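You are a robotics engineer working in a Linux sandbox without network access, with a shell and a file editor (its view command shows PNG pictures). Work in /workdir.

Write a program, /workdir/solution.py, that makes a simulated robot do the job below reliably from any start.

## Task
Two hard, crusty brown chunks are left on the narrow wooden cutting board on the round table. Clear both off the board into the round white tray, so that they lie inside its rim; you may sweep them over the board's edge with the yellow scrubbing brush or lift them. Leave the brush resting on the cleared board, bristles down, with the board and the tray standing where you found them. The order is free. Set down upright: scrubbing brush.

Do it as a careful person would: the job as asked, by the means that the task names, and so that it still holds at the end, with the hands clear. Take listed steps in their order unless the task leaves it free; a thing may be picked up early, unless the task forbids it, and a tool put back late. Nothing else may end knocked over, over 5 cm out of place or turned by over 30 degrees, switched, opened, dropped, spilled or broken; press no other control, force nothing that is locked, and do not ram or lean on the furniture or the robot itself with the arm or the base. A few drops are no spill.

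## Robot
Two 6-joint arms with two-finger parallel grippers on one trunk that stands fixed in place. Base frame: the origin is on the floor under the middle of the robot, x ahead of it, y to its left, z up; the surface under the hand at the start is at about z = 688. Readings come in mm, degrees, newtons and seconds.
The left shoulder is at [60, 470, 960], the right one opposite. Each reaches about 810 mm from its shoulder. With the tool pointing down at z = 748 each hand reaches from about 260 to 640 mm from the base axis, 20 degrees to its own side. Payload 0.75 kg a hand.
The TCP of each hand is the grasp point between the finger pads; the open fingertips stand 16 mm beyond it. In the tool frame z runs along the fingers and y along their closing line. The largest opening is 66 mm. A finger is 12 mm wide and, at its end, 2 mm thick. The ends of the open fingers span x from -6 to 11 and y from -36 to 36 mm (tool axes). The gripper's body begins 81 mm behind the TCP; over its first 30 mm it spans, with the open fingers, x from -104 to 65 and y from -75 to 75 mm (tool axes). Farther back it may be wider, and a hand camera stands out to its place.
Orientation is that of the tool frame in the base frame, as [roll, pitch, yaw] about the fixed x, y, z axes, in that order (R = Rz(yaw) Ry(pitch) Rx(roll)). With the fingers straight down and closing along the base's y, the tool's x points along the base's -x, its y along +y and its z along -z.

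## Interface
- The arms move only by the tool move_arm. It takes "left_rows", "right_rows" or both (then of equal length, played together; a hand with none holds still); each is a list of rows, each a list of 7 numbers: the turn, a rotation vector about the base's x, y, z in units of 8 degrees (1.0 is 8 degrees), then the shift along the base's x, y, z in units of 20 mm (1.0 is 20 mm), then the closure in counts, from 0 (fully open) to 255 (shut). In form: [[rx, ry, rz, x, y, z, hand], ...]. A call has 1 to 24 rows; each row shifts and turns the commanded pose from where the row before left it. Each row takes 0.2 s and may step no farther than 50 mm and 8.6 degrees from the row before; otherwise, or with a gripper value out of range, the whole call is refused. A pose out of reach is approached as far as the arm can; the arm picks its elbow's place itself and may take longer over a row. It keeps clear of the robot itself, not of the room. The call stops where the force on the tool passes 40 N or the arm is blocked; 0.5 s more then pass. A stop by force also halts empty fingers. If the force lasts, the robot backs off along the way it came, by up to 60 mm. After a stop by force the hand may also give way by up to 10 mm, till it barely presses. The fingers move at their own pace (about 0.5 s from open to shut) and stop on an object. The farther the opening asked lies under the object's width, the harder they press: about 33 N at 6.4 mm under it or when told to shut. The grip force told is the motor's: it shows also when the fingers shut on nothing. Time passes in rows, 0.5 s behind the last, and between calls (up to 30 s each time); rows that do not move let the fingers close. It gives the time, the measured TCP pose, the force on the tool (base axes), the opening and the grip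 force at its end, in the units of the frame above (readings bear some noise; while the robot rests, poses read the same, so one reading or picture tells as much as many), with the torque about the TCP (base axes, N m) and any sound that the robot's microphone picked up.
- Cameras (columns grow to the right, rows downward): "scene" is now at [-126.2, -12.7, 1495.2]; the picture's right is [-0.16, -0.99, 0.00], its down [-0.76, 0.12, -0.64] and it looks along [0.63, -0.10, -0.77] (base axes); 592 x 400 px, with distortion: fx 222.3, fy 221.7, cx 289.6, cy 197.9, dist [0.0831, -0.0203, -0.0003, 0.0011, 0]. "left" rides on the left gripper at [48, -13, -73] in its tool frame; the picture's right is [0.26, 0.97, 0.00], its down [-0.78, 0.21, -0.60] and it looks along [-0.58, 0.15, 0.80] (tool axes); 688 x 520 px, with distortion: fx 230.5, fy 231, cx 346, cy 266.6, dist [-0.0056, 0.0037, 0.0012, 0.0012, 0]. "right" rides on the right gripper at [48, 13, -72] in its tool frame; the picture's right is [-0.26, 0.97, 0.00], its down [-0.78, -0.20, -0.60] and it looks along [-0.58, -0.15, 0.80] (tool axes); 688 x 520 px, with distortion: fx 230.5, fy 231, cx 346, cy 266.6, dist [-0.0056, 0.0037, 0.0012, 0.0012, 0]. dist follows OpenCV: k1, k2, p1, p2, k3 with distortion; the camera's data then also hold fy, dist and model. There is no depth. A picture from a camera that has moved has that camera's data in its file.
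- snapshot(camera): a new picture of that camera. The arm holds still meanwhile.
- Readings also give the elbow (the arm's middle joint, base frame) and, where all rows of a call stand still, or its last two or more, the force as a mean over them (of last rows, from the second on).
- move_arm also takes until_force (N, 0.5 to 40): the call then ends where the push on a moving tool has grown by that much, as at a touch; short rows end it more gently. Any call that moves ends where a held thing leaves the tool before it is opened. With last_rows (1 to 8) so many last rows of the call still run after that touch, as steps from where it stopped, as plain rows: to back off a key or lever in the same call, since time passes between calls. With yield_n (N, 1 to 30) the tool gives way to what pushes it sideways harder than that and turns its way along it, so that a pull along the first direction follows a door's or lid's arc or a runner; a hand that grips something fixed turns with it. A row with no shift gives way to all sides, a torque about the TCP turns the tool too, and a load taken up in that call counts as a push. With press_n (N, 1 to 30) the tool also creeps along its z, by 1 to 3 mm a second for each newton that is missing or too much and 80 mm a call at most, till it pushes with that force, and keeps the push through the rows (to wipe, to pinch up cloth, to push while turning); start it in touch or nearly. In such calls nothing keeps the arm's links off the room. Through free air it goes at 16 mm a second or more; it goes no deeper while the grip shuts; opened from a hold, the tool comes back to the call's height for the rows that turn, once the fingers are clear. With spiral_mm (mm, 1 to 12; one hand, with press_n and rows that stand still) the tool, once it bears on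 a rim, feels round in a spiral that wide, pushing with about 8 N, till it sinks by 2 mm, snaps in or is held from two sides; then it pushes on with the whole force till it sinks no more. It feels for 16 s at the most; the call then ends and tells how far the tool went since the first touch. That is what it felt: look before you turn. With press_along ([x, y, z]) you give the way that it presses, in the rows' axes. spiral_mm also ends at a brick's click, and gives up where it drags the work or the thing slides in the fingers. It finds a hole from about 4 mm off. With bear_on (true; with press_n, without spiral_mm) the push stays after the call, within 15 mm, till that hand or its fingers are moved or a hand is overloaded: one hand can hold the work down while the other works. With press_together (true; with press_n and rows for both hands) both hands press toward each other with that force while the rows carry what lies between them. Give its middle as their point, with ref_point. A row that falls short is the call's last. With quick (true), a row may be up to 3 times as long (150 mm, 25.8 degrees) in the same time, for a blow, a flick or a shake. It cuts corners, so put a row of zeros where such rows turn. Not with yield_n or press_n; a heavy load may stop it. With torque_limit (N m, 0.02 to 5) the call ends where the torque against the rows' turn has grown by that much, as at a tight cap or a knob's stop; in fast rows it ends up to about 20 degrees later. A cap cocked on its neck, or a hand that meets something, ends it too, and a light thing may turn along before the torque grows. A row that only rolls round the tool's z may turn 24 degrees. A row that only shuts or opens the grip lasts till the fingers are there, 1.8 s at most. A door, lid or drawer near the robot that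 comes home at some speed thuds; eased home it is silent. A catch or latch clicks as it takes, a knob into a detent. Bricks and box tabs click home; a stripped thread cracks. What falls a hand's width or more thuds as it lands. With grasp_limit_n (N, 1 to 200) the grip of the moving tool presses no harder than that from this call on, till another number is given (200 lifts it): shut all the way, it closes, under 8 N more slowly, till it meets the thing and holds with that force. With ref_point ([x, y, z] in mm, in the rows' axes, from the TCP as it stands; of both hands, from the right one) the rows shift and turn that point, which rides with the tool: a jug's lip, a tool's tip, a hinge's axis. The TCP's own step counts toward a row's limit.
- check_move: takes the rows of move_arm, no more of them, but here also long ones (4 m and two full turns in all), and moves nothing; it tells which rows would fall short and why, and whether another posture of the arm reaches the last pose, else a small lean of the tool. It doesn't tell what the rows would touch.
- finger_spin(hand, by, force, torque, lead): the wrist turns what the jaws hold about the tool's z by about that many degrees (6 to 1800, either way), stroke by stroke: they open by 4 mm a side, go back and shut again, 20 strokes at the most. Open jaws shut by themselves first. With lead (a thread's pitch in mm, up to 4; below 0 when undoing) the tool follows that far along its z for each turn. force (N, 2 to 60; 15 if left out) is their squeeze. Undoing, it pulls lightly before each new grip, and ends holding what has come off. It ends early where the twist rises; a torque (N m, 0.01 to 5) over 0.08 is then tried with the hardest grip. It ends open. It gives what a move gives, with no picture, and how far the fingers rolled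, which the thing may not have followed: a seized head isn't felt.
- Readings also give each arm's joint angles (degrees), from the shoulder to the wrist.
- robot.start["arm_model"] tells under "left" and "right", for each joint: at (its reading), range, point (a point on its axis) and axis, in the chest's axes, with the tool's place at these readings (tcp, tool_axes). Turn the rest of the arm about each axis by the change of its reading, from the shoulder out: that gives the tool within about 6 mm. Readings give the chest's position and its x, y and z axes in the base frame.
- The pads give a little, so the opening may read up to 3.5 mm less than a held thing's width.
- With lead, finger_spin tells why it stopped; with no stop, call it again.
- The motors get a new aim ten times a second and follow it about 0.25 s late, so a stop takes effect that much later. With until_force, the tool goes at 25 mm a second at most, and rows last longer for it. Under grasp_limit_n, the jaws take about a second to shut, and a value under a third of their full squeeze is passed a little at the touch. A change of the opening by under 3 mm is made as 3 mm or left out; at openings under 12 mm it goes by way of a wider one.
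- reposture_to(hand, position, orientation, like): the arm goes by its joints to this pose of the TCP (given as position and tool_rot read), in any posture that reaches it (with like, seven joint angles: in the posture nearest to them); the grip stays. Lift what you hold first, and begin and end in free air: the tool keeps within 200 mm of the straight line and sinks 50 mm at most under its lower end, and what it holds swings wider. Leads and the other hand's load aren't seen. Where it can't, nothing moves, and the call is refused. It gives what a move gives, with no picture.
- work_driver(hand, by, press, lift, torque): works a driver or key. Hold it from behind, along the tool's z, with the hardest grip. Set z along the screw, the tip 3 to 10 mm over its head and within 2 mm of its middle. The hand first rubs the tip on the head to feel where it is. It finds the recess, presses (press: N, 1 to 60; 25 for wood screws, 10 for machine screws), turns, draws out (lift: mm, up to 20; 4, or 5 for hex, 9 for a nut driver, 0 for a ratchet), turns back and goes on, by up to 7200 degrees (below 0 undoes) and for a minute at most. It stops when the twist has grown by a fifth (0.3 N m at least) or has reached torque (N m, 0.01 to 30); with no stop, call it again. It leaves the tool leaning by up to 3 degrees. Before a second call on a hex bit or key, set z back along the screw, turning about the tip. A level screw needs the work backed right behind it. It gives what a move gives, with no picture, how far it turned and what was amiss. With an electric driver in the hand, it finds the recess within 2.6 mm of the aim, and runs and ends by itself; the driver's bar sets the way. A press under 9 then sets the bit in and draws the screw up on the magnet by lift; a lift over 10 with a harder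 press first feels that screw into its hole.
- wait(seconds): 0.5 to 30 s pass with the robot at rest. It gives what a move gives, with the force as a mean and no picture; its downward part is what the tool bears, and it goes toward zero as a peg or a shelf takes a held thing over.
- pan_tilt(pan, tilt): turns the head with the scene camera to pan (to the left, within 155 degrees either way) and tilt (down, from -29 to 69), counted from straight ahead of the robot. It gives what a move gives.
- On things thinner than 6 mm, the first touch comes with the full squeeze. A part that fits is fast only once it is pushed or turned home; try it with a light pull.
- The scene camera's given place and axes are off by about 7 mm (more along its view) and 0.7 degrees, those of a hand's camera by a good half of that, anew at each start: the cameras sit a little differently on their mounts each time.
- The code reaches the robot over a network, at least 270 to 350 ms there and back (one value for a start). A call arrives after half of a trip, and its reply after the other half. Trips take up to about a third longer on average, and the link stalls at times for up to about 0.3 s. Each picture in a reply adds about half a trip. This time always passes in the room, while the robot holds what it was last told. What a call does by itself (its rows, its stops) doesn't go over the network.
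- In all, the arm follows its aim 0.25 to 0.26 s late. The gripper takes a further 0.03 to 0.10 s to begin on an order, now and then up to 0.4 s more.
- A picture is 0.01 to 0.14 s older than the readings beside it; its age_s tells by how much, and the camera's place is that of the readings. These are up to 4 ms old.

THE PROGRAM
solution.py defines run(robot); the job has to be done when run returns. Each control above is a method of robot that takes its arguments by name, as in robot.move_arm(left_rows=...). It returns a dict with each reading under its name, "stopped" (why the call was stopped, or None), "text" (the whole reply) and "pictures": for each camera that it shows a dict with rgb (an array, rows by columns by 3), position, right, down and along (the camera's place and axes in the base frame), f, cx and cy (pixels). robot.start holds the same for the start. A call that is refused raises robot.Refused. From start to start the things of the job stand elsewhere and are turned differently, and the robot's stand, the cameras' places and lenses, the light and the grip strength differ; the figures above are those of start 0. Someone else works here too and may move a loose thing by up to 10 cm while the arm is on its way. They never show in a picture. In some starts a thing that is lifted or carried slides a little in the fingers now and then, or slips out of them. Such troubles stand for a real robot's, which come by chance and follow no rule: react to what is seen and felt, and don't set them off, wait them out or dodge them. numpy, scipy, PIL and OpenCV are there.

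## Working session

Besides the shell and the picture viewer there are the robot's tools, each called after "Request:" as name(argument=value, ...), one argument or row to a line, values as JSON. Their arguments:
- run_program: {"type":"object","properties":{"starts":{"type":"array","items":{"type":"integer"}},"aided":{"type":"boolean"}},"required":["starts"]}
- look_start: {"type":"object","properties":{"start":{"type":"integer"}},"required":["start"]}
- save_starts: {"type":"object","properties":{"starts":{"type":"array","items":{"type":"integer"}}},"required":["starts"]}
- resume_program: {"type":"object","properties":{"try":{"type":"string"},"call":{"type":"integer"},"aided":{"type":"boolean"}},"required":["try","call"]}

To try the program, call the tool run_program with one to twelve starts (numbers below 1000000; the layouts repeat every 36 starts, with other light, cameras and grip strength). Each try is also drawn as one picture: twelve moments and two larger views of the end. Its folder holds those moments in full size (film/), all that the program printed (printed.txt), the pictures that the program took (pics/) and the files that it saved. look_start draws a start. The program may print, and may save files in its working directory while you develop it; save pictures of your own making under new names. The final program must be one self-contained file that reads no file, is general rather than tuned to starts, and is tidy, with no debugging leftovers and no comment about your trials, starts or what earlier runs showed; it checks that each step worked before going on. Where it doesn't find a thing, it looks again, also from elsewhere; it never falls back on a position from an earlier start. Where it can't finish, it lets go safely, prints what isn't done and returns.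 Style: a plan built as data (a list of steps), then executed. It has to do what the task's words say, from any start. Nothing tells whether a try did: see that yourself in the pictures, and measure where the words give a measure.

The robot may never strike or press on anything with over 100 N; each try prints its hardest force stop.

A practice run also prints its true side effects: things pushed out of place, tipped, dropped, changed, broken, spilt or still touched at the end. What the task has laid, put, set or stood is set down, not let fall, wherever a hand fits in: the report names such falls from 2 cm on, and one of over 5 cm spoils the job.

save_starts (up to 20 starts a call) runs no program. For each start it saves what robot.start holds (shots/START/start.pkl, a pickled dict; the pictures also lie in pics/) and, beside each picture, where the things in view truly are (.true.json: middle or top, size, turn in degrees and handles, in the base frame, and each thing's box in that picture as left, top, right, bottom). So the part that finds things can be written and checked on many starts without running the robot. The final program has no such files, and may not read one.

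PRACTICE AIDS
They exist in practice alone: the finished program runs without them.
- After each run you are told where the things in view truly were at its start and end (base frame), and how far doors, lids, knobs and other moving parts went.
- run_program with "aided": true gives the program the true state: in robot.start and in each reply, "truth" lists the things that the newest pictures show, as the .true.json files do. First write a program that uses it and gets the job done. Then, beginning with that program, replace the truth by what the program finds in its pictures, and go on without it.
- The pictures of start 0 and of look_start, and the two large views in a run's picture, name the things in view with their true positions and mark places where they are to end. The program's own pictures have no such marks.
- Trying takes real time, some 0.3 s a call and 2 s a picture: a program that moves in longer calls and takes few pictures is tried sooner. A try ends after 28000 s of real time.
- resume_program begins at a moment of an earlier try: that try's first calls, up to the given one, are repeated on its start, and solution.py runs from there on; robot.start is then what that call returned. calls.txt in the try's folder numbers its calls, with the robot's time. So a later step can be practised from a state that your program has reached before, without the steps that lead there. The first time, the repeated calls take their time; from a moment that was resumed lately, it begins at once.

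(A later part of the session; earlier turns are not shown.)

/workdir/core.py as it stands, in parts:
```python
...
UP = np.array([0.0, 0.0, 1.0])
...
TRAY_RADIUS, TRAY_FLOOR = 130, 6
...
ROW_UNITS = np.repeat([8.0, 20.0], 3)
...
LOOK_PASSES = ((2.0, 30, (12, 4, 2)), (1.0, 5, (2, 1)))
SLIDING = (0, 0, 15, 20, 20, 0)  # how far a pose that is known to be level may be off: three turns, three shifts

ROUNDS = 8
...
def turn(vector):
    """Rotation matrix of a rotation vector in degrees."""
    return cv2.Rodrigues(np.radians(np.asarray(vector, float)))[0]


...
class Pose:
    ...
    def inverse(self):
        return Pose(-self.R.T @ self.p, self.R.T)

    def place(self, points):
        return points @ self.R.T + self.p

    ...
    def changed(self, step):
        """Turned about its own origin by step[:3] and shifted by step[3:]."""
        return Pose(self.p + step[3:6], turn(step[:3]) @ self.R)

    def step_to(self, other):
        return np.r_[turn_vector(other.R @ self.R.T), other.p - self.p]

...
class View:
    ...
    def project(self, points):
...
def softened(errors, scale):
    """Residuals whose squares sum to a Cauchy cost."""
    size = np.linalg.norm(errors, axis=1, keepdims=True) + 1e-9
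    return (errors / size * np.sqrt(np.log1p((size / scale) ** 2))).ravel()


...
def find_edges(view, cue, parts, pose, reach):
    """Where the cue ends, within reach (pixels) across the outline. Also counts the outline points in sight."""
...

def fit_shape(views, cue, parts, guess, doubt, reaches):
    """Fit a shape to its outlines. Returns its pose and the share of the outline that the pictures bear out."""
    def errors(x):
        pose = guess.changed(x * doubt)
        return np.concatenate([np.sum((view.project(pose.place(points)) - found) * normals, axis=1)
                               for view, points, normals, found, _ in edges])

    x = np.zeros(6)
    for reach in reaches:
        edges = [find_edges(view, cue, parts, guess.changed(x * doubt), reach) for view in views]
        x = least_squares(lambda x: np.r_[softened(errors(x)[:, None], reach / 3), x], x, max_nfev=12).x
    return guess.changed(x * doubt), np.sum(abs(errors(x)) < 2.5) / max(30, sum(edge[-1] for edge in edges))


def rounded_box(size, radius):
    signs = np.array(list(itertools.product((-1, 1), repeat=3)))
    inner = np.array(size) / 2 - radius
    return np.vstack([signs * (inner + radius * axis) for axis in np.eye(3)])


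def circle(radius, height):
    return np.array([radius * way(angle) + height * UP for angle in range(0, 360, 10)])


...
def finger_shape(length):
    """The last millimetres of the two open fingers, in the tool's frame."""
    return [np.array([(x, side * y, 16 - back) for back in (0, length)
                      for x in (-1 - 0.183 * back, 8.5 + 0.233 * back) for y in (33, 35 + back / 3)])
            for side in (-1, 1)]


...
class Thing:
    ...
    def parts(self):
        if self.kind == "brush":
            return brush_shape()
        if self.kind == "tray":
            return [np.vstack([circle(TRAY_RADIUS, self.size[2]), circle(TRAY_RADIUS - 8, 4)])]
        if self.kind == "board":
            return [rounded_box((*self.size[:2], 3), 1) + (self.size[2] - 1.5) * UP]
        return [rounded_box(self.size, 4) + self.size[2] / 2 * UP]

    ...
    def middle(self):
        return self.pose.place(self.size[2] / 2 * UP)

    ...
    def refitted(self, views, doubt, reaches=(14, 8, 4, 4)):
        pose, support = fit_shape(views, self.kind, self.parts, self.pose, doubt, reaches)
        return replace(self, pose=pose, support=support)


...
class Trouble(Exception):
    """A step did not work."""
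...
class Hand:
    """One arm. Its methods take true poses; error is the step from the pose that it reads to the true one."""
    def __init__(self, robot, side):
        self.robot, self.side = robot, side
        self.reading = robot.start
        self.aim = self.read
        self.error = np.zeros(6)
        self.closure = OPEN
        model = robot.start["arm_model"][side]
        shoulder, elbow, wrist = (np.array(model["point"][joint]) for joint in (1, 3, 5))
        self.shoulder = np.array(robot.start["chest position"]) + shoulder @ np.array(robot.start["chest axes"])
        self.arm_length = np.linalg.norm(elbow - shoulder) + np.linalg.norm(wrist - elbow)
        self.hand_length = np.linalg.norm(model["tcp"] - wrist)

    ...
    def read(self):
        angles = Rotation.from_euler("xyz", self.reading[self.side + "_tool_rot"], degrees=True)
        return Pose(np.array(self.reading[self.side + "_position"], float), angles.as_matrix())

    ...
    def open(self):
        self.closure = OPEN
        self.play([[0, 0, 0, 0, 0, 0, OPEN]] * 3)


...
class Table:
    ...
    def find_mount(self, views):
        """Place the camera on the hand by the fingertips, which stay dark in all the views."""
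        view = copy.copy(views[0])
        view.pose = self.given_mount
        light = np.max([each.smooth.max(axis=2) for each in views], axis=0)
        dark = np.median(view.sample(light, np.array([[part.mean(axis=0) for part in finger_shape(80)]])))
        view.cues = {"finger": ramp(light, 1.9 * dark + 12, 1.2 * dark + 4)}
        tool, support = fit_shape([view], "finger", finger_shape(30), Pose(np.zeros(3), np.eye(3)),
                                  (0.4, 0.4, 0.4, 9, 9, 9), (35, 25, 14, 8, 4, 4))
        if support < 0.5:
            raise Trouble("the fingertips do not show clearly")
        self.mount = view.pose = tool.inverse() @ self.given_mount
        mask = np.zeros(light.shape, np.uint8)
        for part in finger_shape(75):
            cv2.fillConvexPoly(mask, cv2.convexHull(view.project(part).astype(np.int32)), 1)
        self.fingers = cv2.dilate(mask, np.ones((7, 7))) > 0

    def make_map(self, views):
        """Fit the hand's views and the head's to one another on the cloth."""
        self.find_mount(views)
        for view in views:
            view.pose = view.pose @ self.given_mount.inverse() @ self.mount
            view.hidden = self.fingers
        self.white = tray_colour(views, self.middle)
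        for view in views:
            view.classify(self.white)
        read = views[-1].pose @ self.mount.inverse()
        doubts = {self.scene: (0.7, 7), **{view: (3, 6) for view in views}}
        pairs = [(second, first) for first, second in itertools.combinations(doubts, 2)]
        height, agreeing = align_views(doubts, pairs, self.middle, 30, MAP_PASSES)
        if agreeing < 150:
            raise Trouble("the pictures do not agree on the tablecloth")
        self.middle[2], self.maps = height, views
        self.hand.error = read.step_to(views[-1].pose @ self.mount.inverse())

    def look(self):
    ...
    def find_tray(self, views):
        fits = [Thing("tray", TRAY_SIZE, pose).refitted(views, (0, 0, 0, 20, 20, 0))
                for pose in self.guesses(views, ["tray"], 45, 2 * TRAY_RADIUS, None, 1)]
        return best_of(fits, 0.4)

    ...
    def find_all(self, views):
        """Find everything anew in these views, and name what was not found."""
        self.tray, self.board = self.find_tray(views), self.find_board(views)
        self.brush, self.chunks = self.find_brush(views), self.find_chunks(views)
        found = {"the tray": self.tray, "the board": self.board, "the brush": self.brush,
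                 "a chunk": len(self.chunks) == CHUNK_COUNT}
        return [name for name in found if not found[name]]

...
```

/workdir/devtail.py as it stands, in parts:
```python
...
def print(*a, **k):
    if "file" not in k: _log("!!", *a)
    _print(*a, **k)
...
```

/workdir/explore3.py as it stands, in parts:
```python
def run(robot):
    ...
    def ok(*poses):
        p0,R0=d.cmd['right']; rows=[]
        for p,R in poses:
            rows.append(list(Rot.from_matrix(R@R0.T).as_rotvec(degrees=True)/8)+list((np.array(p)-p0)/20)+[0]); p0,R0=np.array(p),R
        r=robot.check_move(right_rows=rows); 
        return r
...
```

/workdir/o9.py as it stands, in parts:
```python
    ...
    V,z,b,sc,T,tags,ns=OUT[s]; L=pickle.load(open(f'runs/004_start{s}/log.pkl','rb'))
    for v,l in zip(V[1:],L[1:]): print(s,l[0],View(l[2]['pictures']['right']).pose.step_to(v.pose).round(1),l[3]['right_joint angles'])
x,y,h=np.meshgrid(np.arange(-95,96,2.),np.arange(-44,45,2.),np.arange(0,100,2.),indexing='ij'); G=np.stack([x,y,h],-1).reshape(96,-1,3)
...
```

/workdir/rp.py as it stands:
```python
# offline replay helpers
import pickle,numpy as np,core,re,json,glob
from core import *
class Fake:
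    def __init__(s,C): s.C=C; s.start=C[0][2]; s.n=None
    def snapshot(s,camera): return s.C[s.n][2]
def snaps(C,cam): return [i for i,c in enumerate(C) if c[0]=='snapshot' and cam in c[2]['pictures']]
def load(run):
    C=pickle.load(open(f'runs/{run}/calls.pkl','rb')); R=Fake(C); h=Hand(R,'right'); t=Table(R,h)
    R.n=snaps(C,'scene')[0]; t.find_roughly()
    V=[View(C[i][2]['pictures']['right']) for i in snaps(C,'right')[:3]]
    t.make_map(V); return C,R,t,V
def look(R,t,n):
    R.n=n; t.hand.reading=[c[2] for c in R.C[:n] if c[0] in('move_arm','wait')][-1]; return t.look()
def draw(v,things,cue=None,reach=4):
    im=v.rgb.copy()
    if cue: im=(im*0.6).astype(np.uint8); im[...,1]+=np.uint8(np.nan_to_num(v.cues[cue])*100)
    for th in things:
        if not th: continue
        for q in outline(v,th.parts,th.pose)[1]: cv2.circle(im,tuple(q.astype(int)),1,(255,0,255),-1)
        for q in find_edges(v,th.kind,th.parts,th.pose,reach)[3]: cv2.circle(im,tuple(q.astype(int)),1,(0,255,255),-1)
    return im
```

View /workdir/v/a.png

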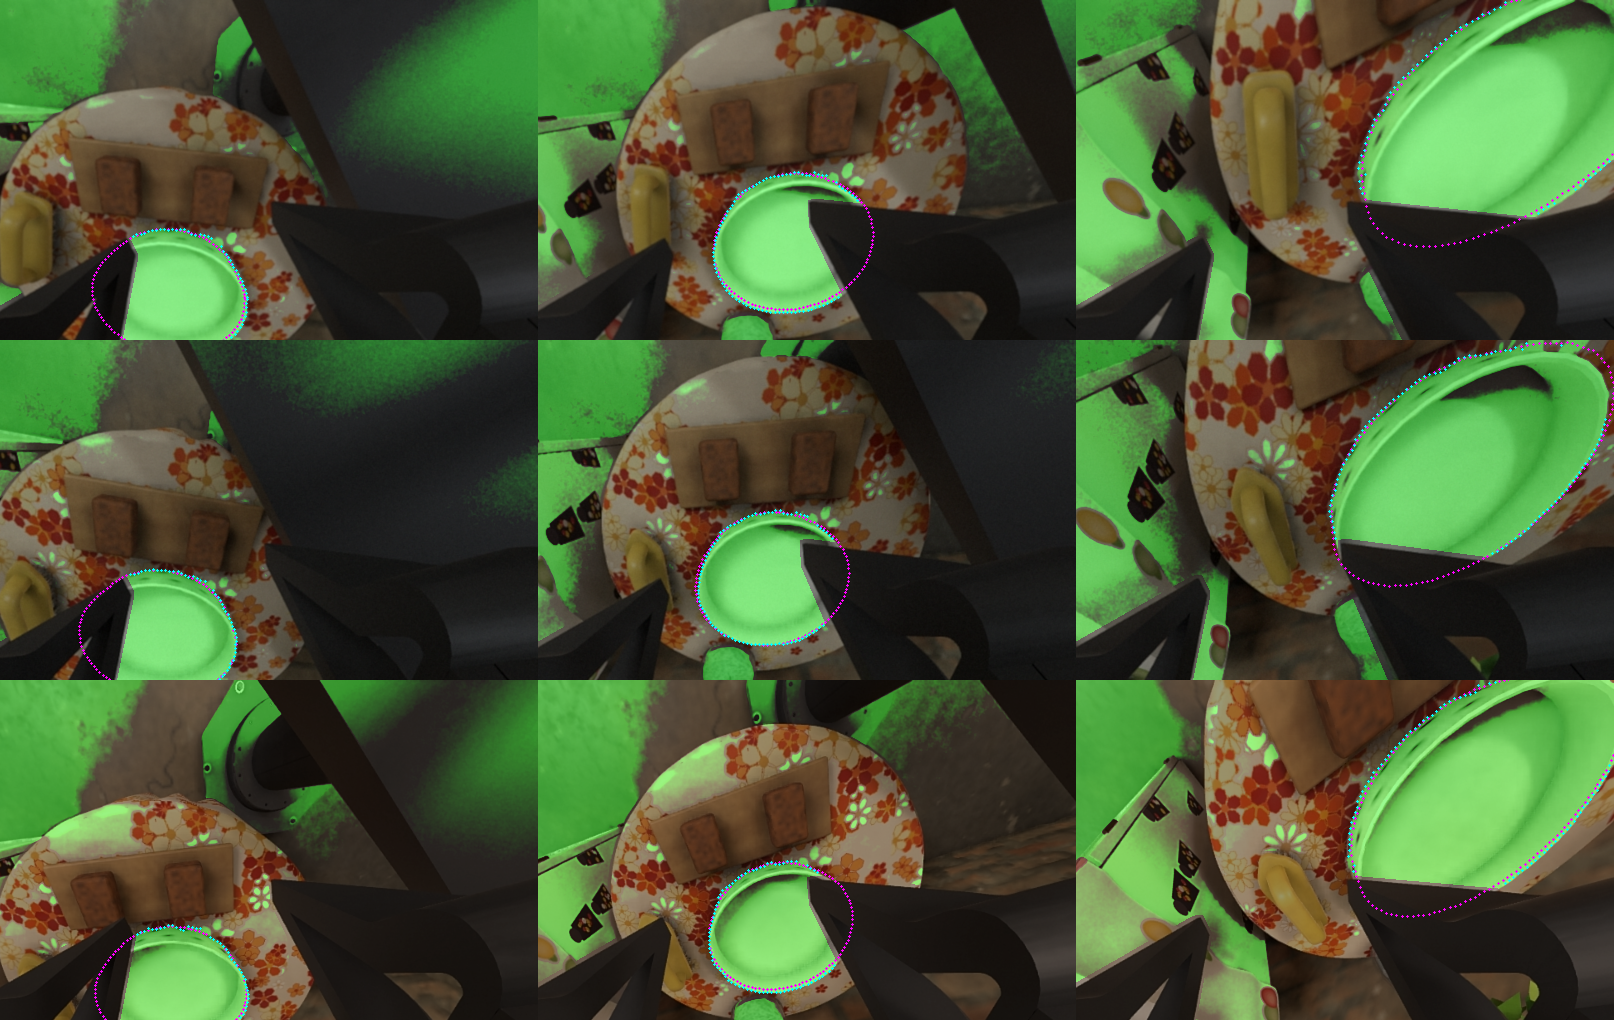

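```bash
cd /workdir; cat > t5.py <<'E'
from rp import *
def scale_fit(views,th,parts):
    x=np.zeros(4)
    def pose(x): return Pose(th.pose.p+[x[1],x[2],0],turn(x[0]*UP)@th.pose.R*(1+x[3]/100))
    for reach in (12,6,4):
        E=[find_edges(v,th.kind,parts,pose(x),reach) for v in views]
        def err(x): return np.concatenate([np.sum((v.project(pose(x).place(p))-f)*n,axis=1) for v,p,n,f,_ in E])
        x=least_squares(lambda x:np.r_[softened(err(x)[:,None],reach/3),x/5],x).x
    return x.round(1),round(np.sum(abs(err(x))<1.5)/sum(e[-1] for e in E),2)
for run in ('009_start0','010_start25','010_start17','010_start2','010_start6'):
    C,R,t,V=load(run); t.find_all(V); cz=np.mean([v.pose.p[2] for v in V])
    print(run,t.middle[2].round(1),'true',round(100*((cz-t.middle[2])/(cz-699)-1),1),'board',*scale_fit(V,t.board,t.board.parts),'tray',*[a for r in (122,126,129) for a in scale_fit(V,t.tray,[np.vstack([circle(130,52),circle(r,3)])])], (t.tray.pose.p-t.board.pose.p).round())
E
python3 t5.py
```

```text
009_start0 693.8 true 1.6 board [ 0.1 -0.1 -0.  -0.5] 0.78 tray [-1.6  2.4  3.4  3.1] 0.78 [-1.6  3.6  5.8  2.1] 0.83 [-0.3  4.8  7.5  1.4] 0.82 [126. 143.   0.]
010_start25 706.4 true -2.2 board [ 0.3  1.1 -2.8 -3.5] 0.76 tray [-0.1 -0.3  0.1 -0.3] 0.69 [-1.7  1.3  2.6 -1.4] 0.83 [ 1.   1.2  4.5 -1.8] 0.82 [125. 139.   0.]
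010_start17 693.3 true 1.7 board [ 0.2 -0.4  0.2 -0.7] 0.8 tray [-2.2  4.   1.6  3. ] 0.78 [-0.8  5.3  4.1  2. ] 0.85 [-1.3  6.4  5.8  1.3] 0.85 [123. 145.   0.]
010_start2 698.2 true 0.2 board [ 0.1 -0.2 -0.  -2. ] 0.78 tray [-1.5  1.3  0.9  1.3] 0.78 [-2.4  3.3  3.5  0.4] 0.8 [-0.1  3.4  5.3  0.1] 0.78 [125. 143.   0.]
010_start6 697.6 true 0.4 board [ 0.2 -0.9  0.1 -1.6] 0.76 tray [-2.9  0.2  0.3  1.9] 0.77 [-3.1  2.   2.3  0.9] 0.85 [0.6 2.7 3.9 0.2] 0.84 [122. 147.   0.]
```

```bash
cd /workdir; cat > t6.py <<'E'
from rp import *
def jac(model,q):
    T=Pose(np.zeros(3),np.eye(3)); P=[];A=[]
    for j in (0,1,3,4,5,6):
        p,a=np.array(model['point'][j]),np.array(model['axis'][j])
        P.append(T.place(p));A.append(T.R@a)
        R=turn(a*(q[j]-model['at'][j])); T=T@Pose(p-R@p,R)
    tcp=T.place(np.array(model['tcp']))
    return np.array([np.r_[a,np.cross(a,tcp-p)*np.pi/180] for p,a in zip(P,A)]).T
np.set_printoptions(linewidth=200,suppress=True,precision=2)
for run in ('009_start0','010_start17','010_start2','010_start6'):
    C=pickle.load(open(f'runs/{run}/calls.pkl','rb')); R=Fake(C); h=Hand(R,'right'); m=R.start['arm_model']['right']; D=[]
    q0=np.array(h.reading['right_joint angles'])
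    for n,k,r in C:
        if n!='move_arm' or 'right_rows' not in k: continue
        h.reading=r
        for row in k['right_rows']: h.aim=h.aim.changed(np.array(row[:6])*ROW_UNITS)
        if r['stopped']: h.aim=h.read
        q=np.array(r['right_joint angles']); J=jac(m,q)
        dq=np.linalg.solve(J,h.aim.step_to(h.read)); last=np.linalg.solve(J,np.array(row[:6])*ROW_UNITS)*min(3,len(k['right_rows']))
        D.append(np.r_[dq,last,(q-q0)[[0,1,3,4,5,6]],q[1]]); q0=q
    D=np.array(D); print(run)
    for j in range(6):
        a=D[(D[:,6+j]>0.5)&(D[:,12+j]>0.7)]; b=D[(D[:,6+j]<-0.5)&(D[:,12+j]<-0.7)]
        print(' j',j,'+',len(a),np.percentile(a[:,j],[5,50,95]) if len(a) else '','-',len(b),np.percentile(b[:,j],[5,50,95]) if len(b) else '', (np.polyfit(np.sin(np.radians(a[:,18])),a[:,j],1),np.polyfit(np.sin(np.radians(b[:,18])),b[:,j],1)) if j==1 else '')
E
python3 t6.py
```

```text
009_start0
 j 0 + 3 [-0.49 -0.46 -0.42] - 8 [-0.11 -0.02  0.06] 
 j 1 + 26 [-1.05 -0.55 -0.26] - 13 [1.57 2.27 2.7 ] (array([ 0.16, -0.7 ]), array([0.97, 1.68]))
 j 2 + 11 [-1.06 -0.18  0.75] - 13 [0.07 1.12 1.72] 
 j 3 + 9 [0.27 0.87 1.46] - 11 [0.78 1.04 2.39] 
 j 4 + 17 [-0.87 -0.37  0.52] - 22 [-0.9  -0.2   0.57] 
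 j 5 + 11 [-2.84 -1.11 -0.9 ] - 14 [-2.48 -0.66 -0.14] 
010_start17
 j 0 + 8 [-0.54 -0.23  0.19] - 6 [-0.25 -0.03 -0.  ] 
 j 1 + 37 [-1.21 -0.88 -0.16] - 14 [1.4  2.14 2.91] (array([ 0.85, -1.33]), array([1.22, 1.36]))
 j 2 + 14 [-0.89 -0.1   0.41] - 13 [0.41 0.99 2.16] 
 j 3 + 16 [-1.24  1.14  2.37] - 18 [-0.56  1.26  2.71] 
 j 4 + 18 [-0.81 -0.35  0.36] - 26 [-0.81  0.1   1.33] 
 j 5 + 21 [-3.01 -1.06  0.51] - 15 [-1.99 -1.02  0.99] 
010_start2
 j 0 + 6 [-0.5   0.41  0.53] - 6 [-0.27 -0.02  0.46] 
 j 1 + 35 [-0.96 -0.54 -0.01] - 16 [1.53 2.33 3.28] (array([ 1.39, -1.42]), array([1.82, 1.33]))
 j 2 + 13 [-0.74 -0.29  0.28] - 13 [-0.1   0.95  1.79] 
 j 3 + 9 [-1.19  1.13  3.36] - 17 [-1.55  1.18  3.86] 
 j 4 + 16 [-1.02 -0.04  0.67] - 36 [-0.44  0.26  0.83] 
 j 5 + 22 [-3.83 -1.29  1.86] - 12 [-3.14 -0.84  1.46] 
010_start6
 j 0 + 6 [-0.3   0.01  0.53] - 5 [-0.01  0.02  0.12] 
 j 1 + 35 [-1.28 -1.11 -0.68] - 15 [1.3  1.71 2.42] (array([-0.15, -0.95]), array([0.75, 1.32]))
 j 2 + 13 [-0.6   1.09  1.98] - 17 [0.13 1.59 3.25] 
 j 3 + 8 [-1.    0.78  3.09] - 10 [-0.02  1.48  2.27] 
 j 4 + 18 [-1.8  -0.55  0.32] - 32 [-1.18 -0.25  0.5 ] 
 j 5 + 12 [-2.36 -1.05  0.6 ] - 11 [-3.03 -0.84  0.78] 
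```

```bash
cd /workdir; cp core.py core_v1.py; python3 - <<'E'
s=open('core.py').read()
def rep(a,b,n=1):
    global s
    assert s.count(a)==n,(a,s.count(a))
    s=s.replace(a,b)

# --- shape fitting with scale
a=s.index('def fit_shape'); b=s.index('def rounded_box')
s=s[:a]+'''def fit_shape(views, cue, parts, guess, doubt, reaches, size_doubt=0.0):
    """Fit a shape to its outlines. Returns its pose, the share of the outline that the pictures bear out, and
    how many times its size it appears."""
    def posed(x):
        pose = guess.changed(x[:6] * doubt)
        return Pose(pose.p, pose.R * (1 + x[6] * size_doubt))

    def errors(x):
        pose = posed(x)
        return np.concatenate([np.sum((view.project(pose.place(points)) - found) * normals, axis=1)
                               for view, points, normals, found, _ in edges])

    x = np.zeros(7)
    for reach in reaches:
        edges = [find_edges(view, cue, parts, posed(x), reach) for view in views]
        x = least_squares(lambda x: np.r_[softened(errors(x)[:, None], reach / 3), x], x, max_nfev=12).x
    support = np.sum(abs(errors(x)) < 0.63 * reaches[-1]) / max(30, sum(edge[-1] for edge in edges))
    return guess.changed(x[:6] * doubt), support, 1 + x[6] * size_doubt


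'''+s[b:]
rep("circle(TRAY_RADIUS - 8, 4)","circle(TRAY_RADIUS - 1, 3)")
rep("rounded_box((*self.size[:2], 3), 1)","rounded_box((self.size[0] - 4, self.size[1] - 3, 3), 1)")
rep("pose, support = fit_shape(views, self.kind","pose, support, _ = fit_shape(views, self.kind")
rep('''        tool, support = fit_shape([view], "finger", finger_shape(30), Pose(np.zeros(3), np.eye(3)),
                                  (0.4, 0.4, 0.4, 9, 9, 9), (35, 25, 14, 8, 4, 4))''','''        tool, support, _ = fit_shape([view], "finger", finger_shape(30), Pose(np.zeros(3), np.eye(3)),
                                     (0.4, 0.4, 0.4, 9, 9, 9), (35, 25, 14, 8, 4, 4))''')
rep('''        self.middle[2], self.maps = height, views
        self.hand.error = read.step_to(views[-1].pose @ self.mount.inverse())
''','''        self.middle[2] = height
        self.set_scale(views)
        self.maps = views
        self.hand.error = read.step_to(views[-1].pose @ self.mount.inverse())

    def set_scale(self, views):
        """Stretch the map about the cameras till the tray appears in its true size."""
        tray = self.find_tray(views)
        if not tray:
            raise Trouble("the tray does not show clearly")
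        *_, scale = fit_shape(views, "tray", tray.parts, tray.pose, SHIFTING, (12, 6, 4), size_doubt=0.03)
        centre = np.mean([view.pose.p for view in views], axis=0)
        for view in (*views, self.scene):
            view.pose = Pose(centre + (view.pose.p - centre) / scale, view.pose.R)
        self.middle = centre + (tray.pose.p - centre) / scale
''')
rep('''refitted(views, (0, 0, 0, 20, 20, 0))''','''refitted(views, SHIFTING)''')
rep('''SLIDING = (0, 0, 15, 20, 20, 0)  # how far a pose that is known to be level may be off: three turns, three shifts
''','''# How far a guessed pose may be off: three turns, three shifts.
SHIFTING, SLIDING, TUMBLING = (0, 0, 0, 20, 20, 0), (0, 0, 15, 20, 20, 0), (15, 15, 15, 20, 20, 10)
''')
open('core.py','w').write(s)
E
cat > t7.py <<'E'
from rp import *
import sys
for run in sys.argv[1:]:
    C,R,t,V=load(run); m=t.find_all(V)
    print(run,t.middle.round(1),m,[round(float(x.support),2) for x in (t.tray,t.board,t.brush,*t.chunks)],(t.tray.pose.p-t.board.pose.p).round(),[(c.pose.p-t.board.pose.p).round() for c in t.chunks],(t.brush.pose.p-t.board.pose.p).round())
E
python3 t7.py 009_start0 010_start25 010_start17 010_start2 010_start6
```

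```text
009_start0 [459.2  82.6 698.4] [] [0.94, 0.86, 0.94, 0.98, 0.96] [129. 149.   0.] [array([ 43., -42.,  13.]), array([-41.,  44.,  13.])] [217. -76.   0.]
010_start25 [425.1  51.2 700.4] [] [0.94, 0.85, 0.99, 0.99, 0.98] [128. 149.   0.] [array([ 43., -41.,  13.]), array([-41.,  43.,  13.])] [250. -31.   0.]
010_start17 [526.8  17.2 697.7] [] [0.94, 0.86, 1.0, 0.98, 0.95] [128. 148.   0.] [array([ 44., -42.,  13.]), array([-41.,  43.,  13.])] [249. -31.   0.]
010_start2 [453.1  90.2 698.3] [] [0.93, 0.86, 0.92, 0.99, 0.98] [128. 148.   0.] [array([-41.,  44.,  13.]), array([ 43., -42.,  13.])] [238. -63.   0.]
010_start6 [493.   48.9 698.3] [] [0.95, 0.86, 0.95, 1.0, 0.94] [126. 151.   0.] [array([-42.,  42.,  13.]), array([ 44., -40.,  13.])] [216. -56.   0.]
```

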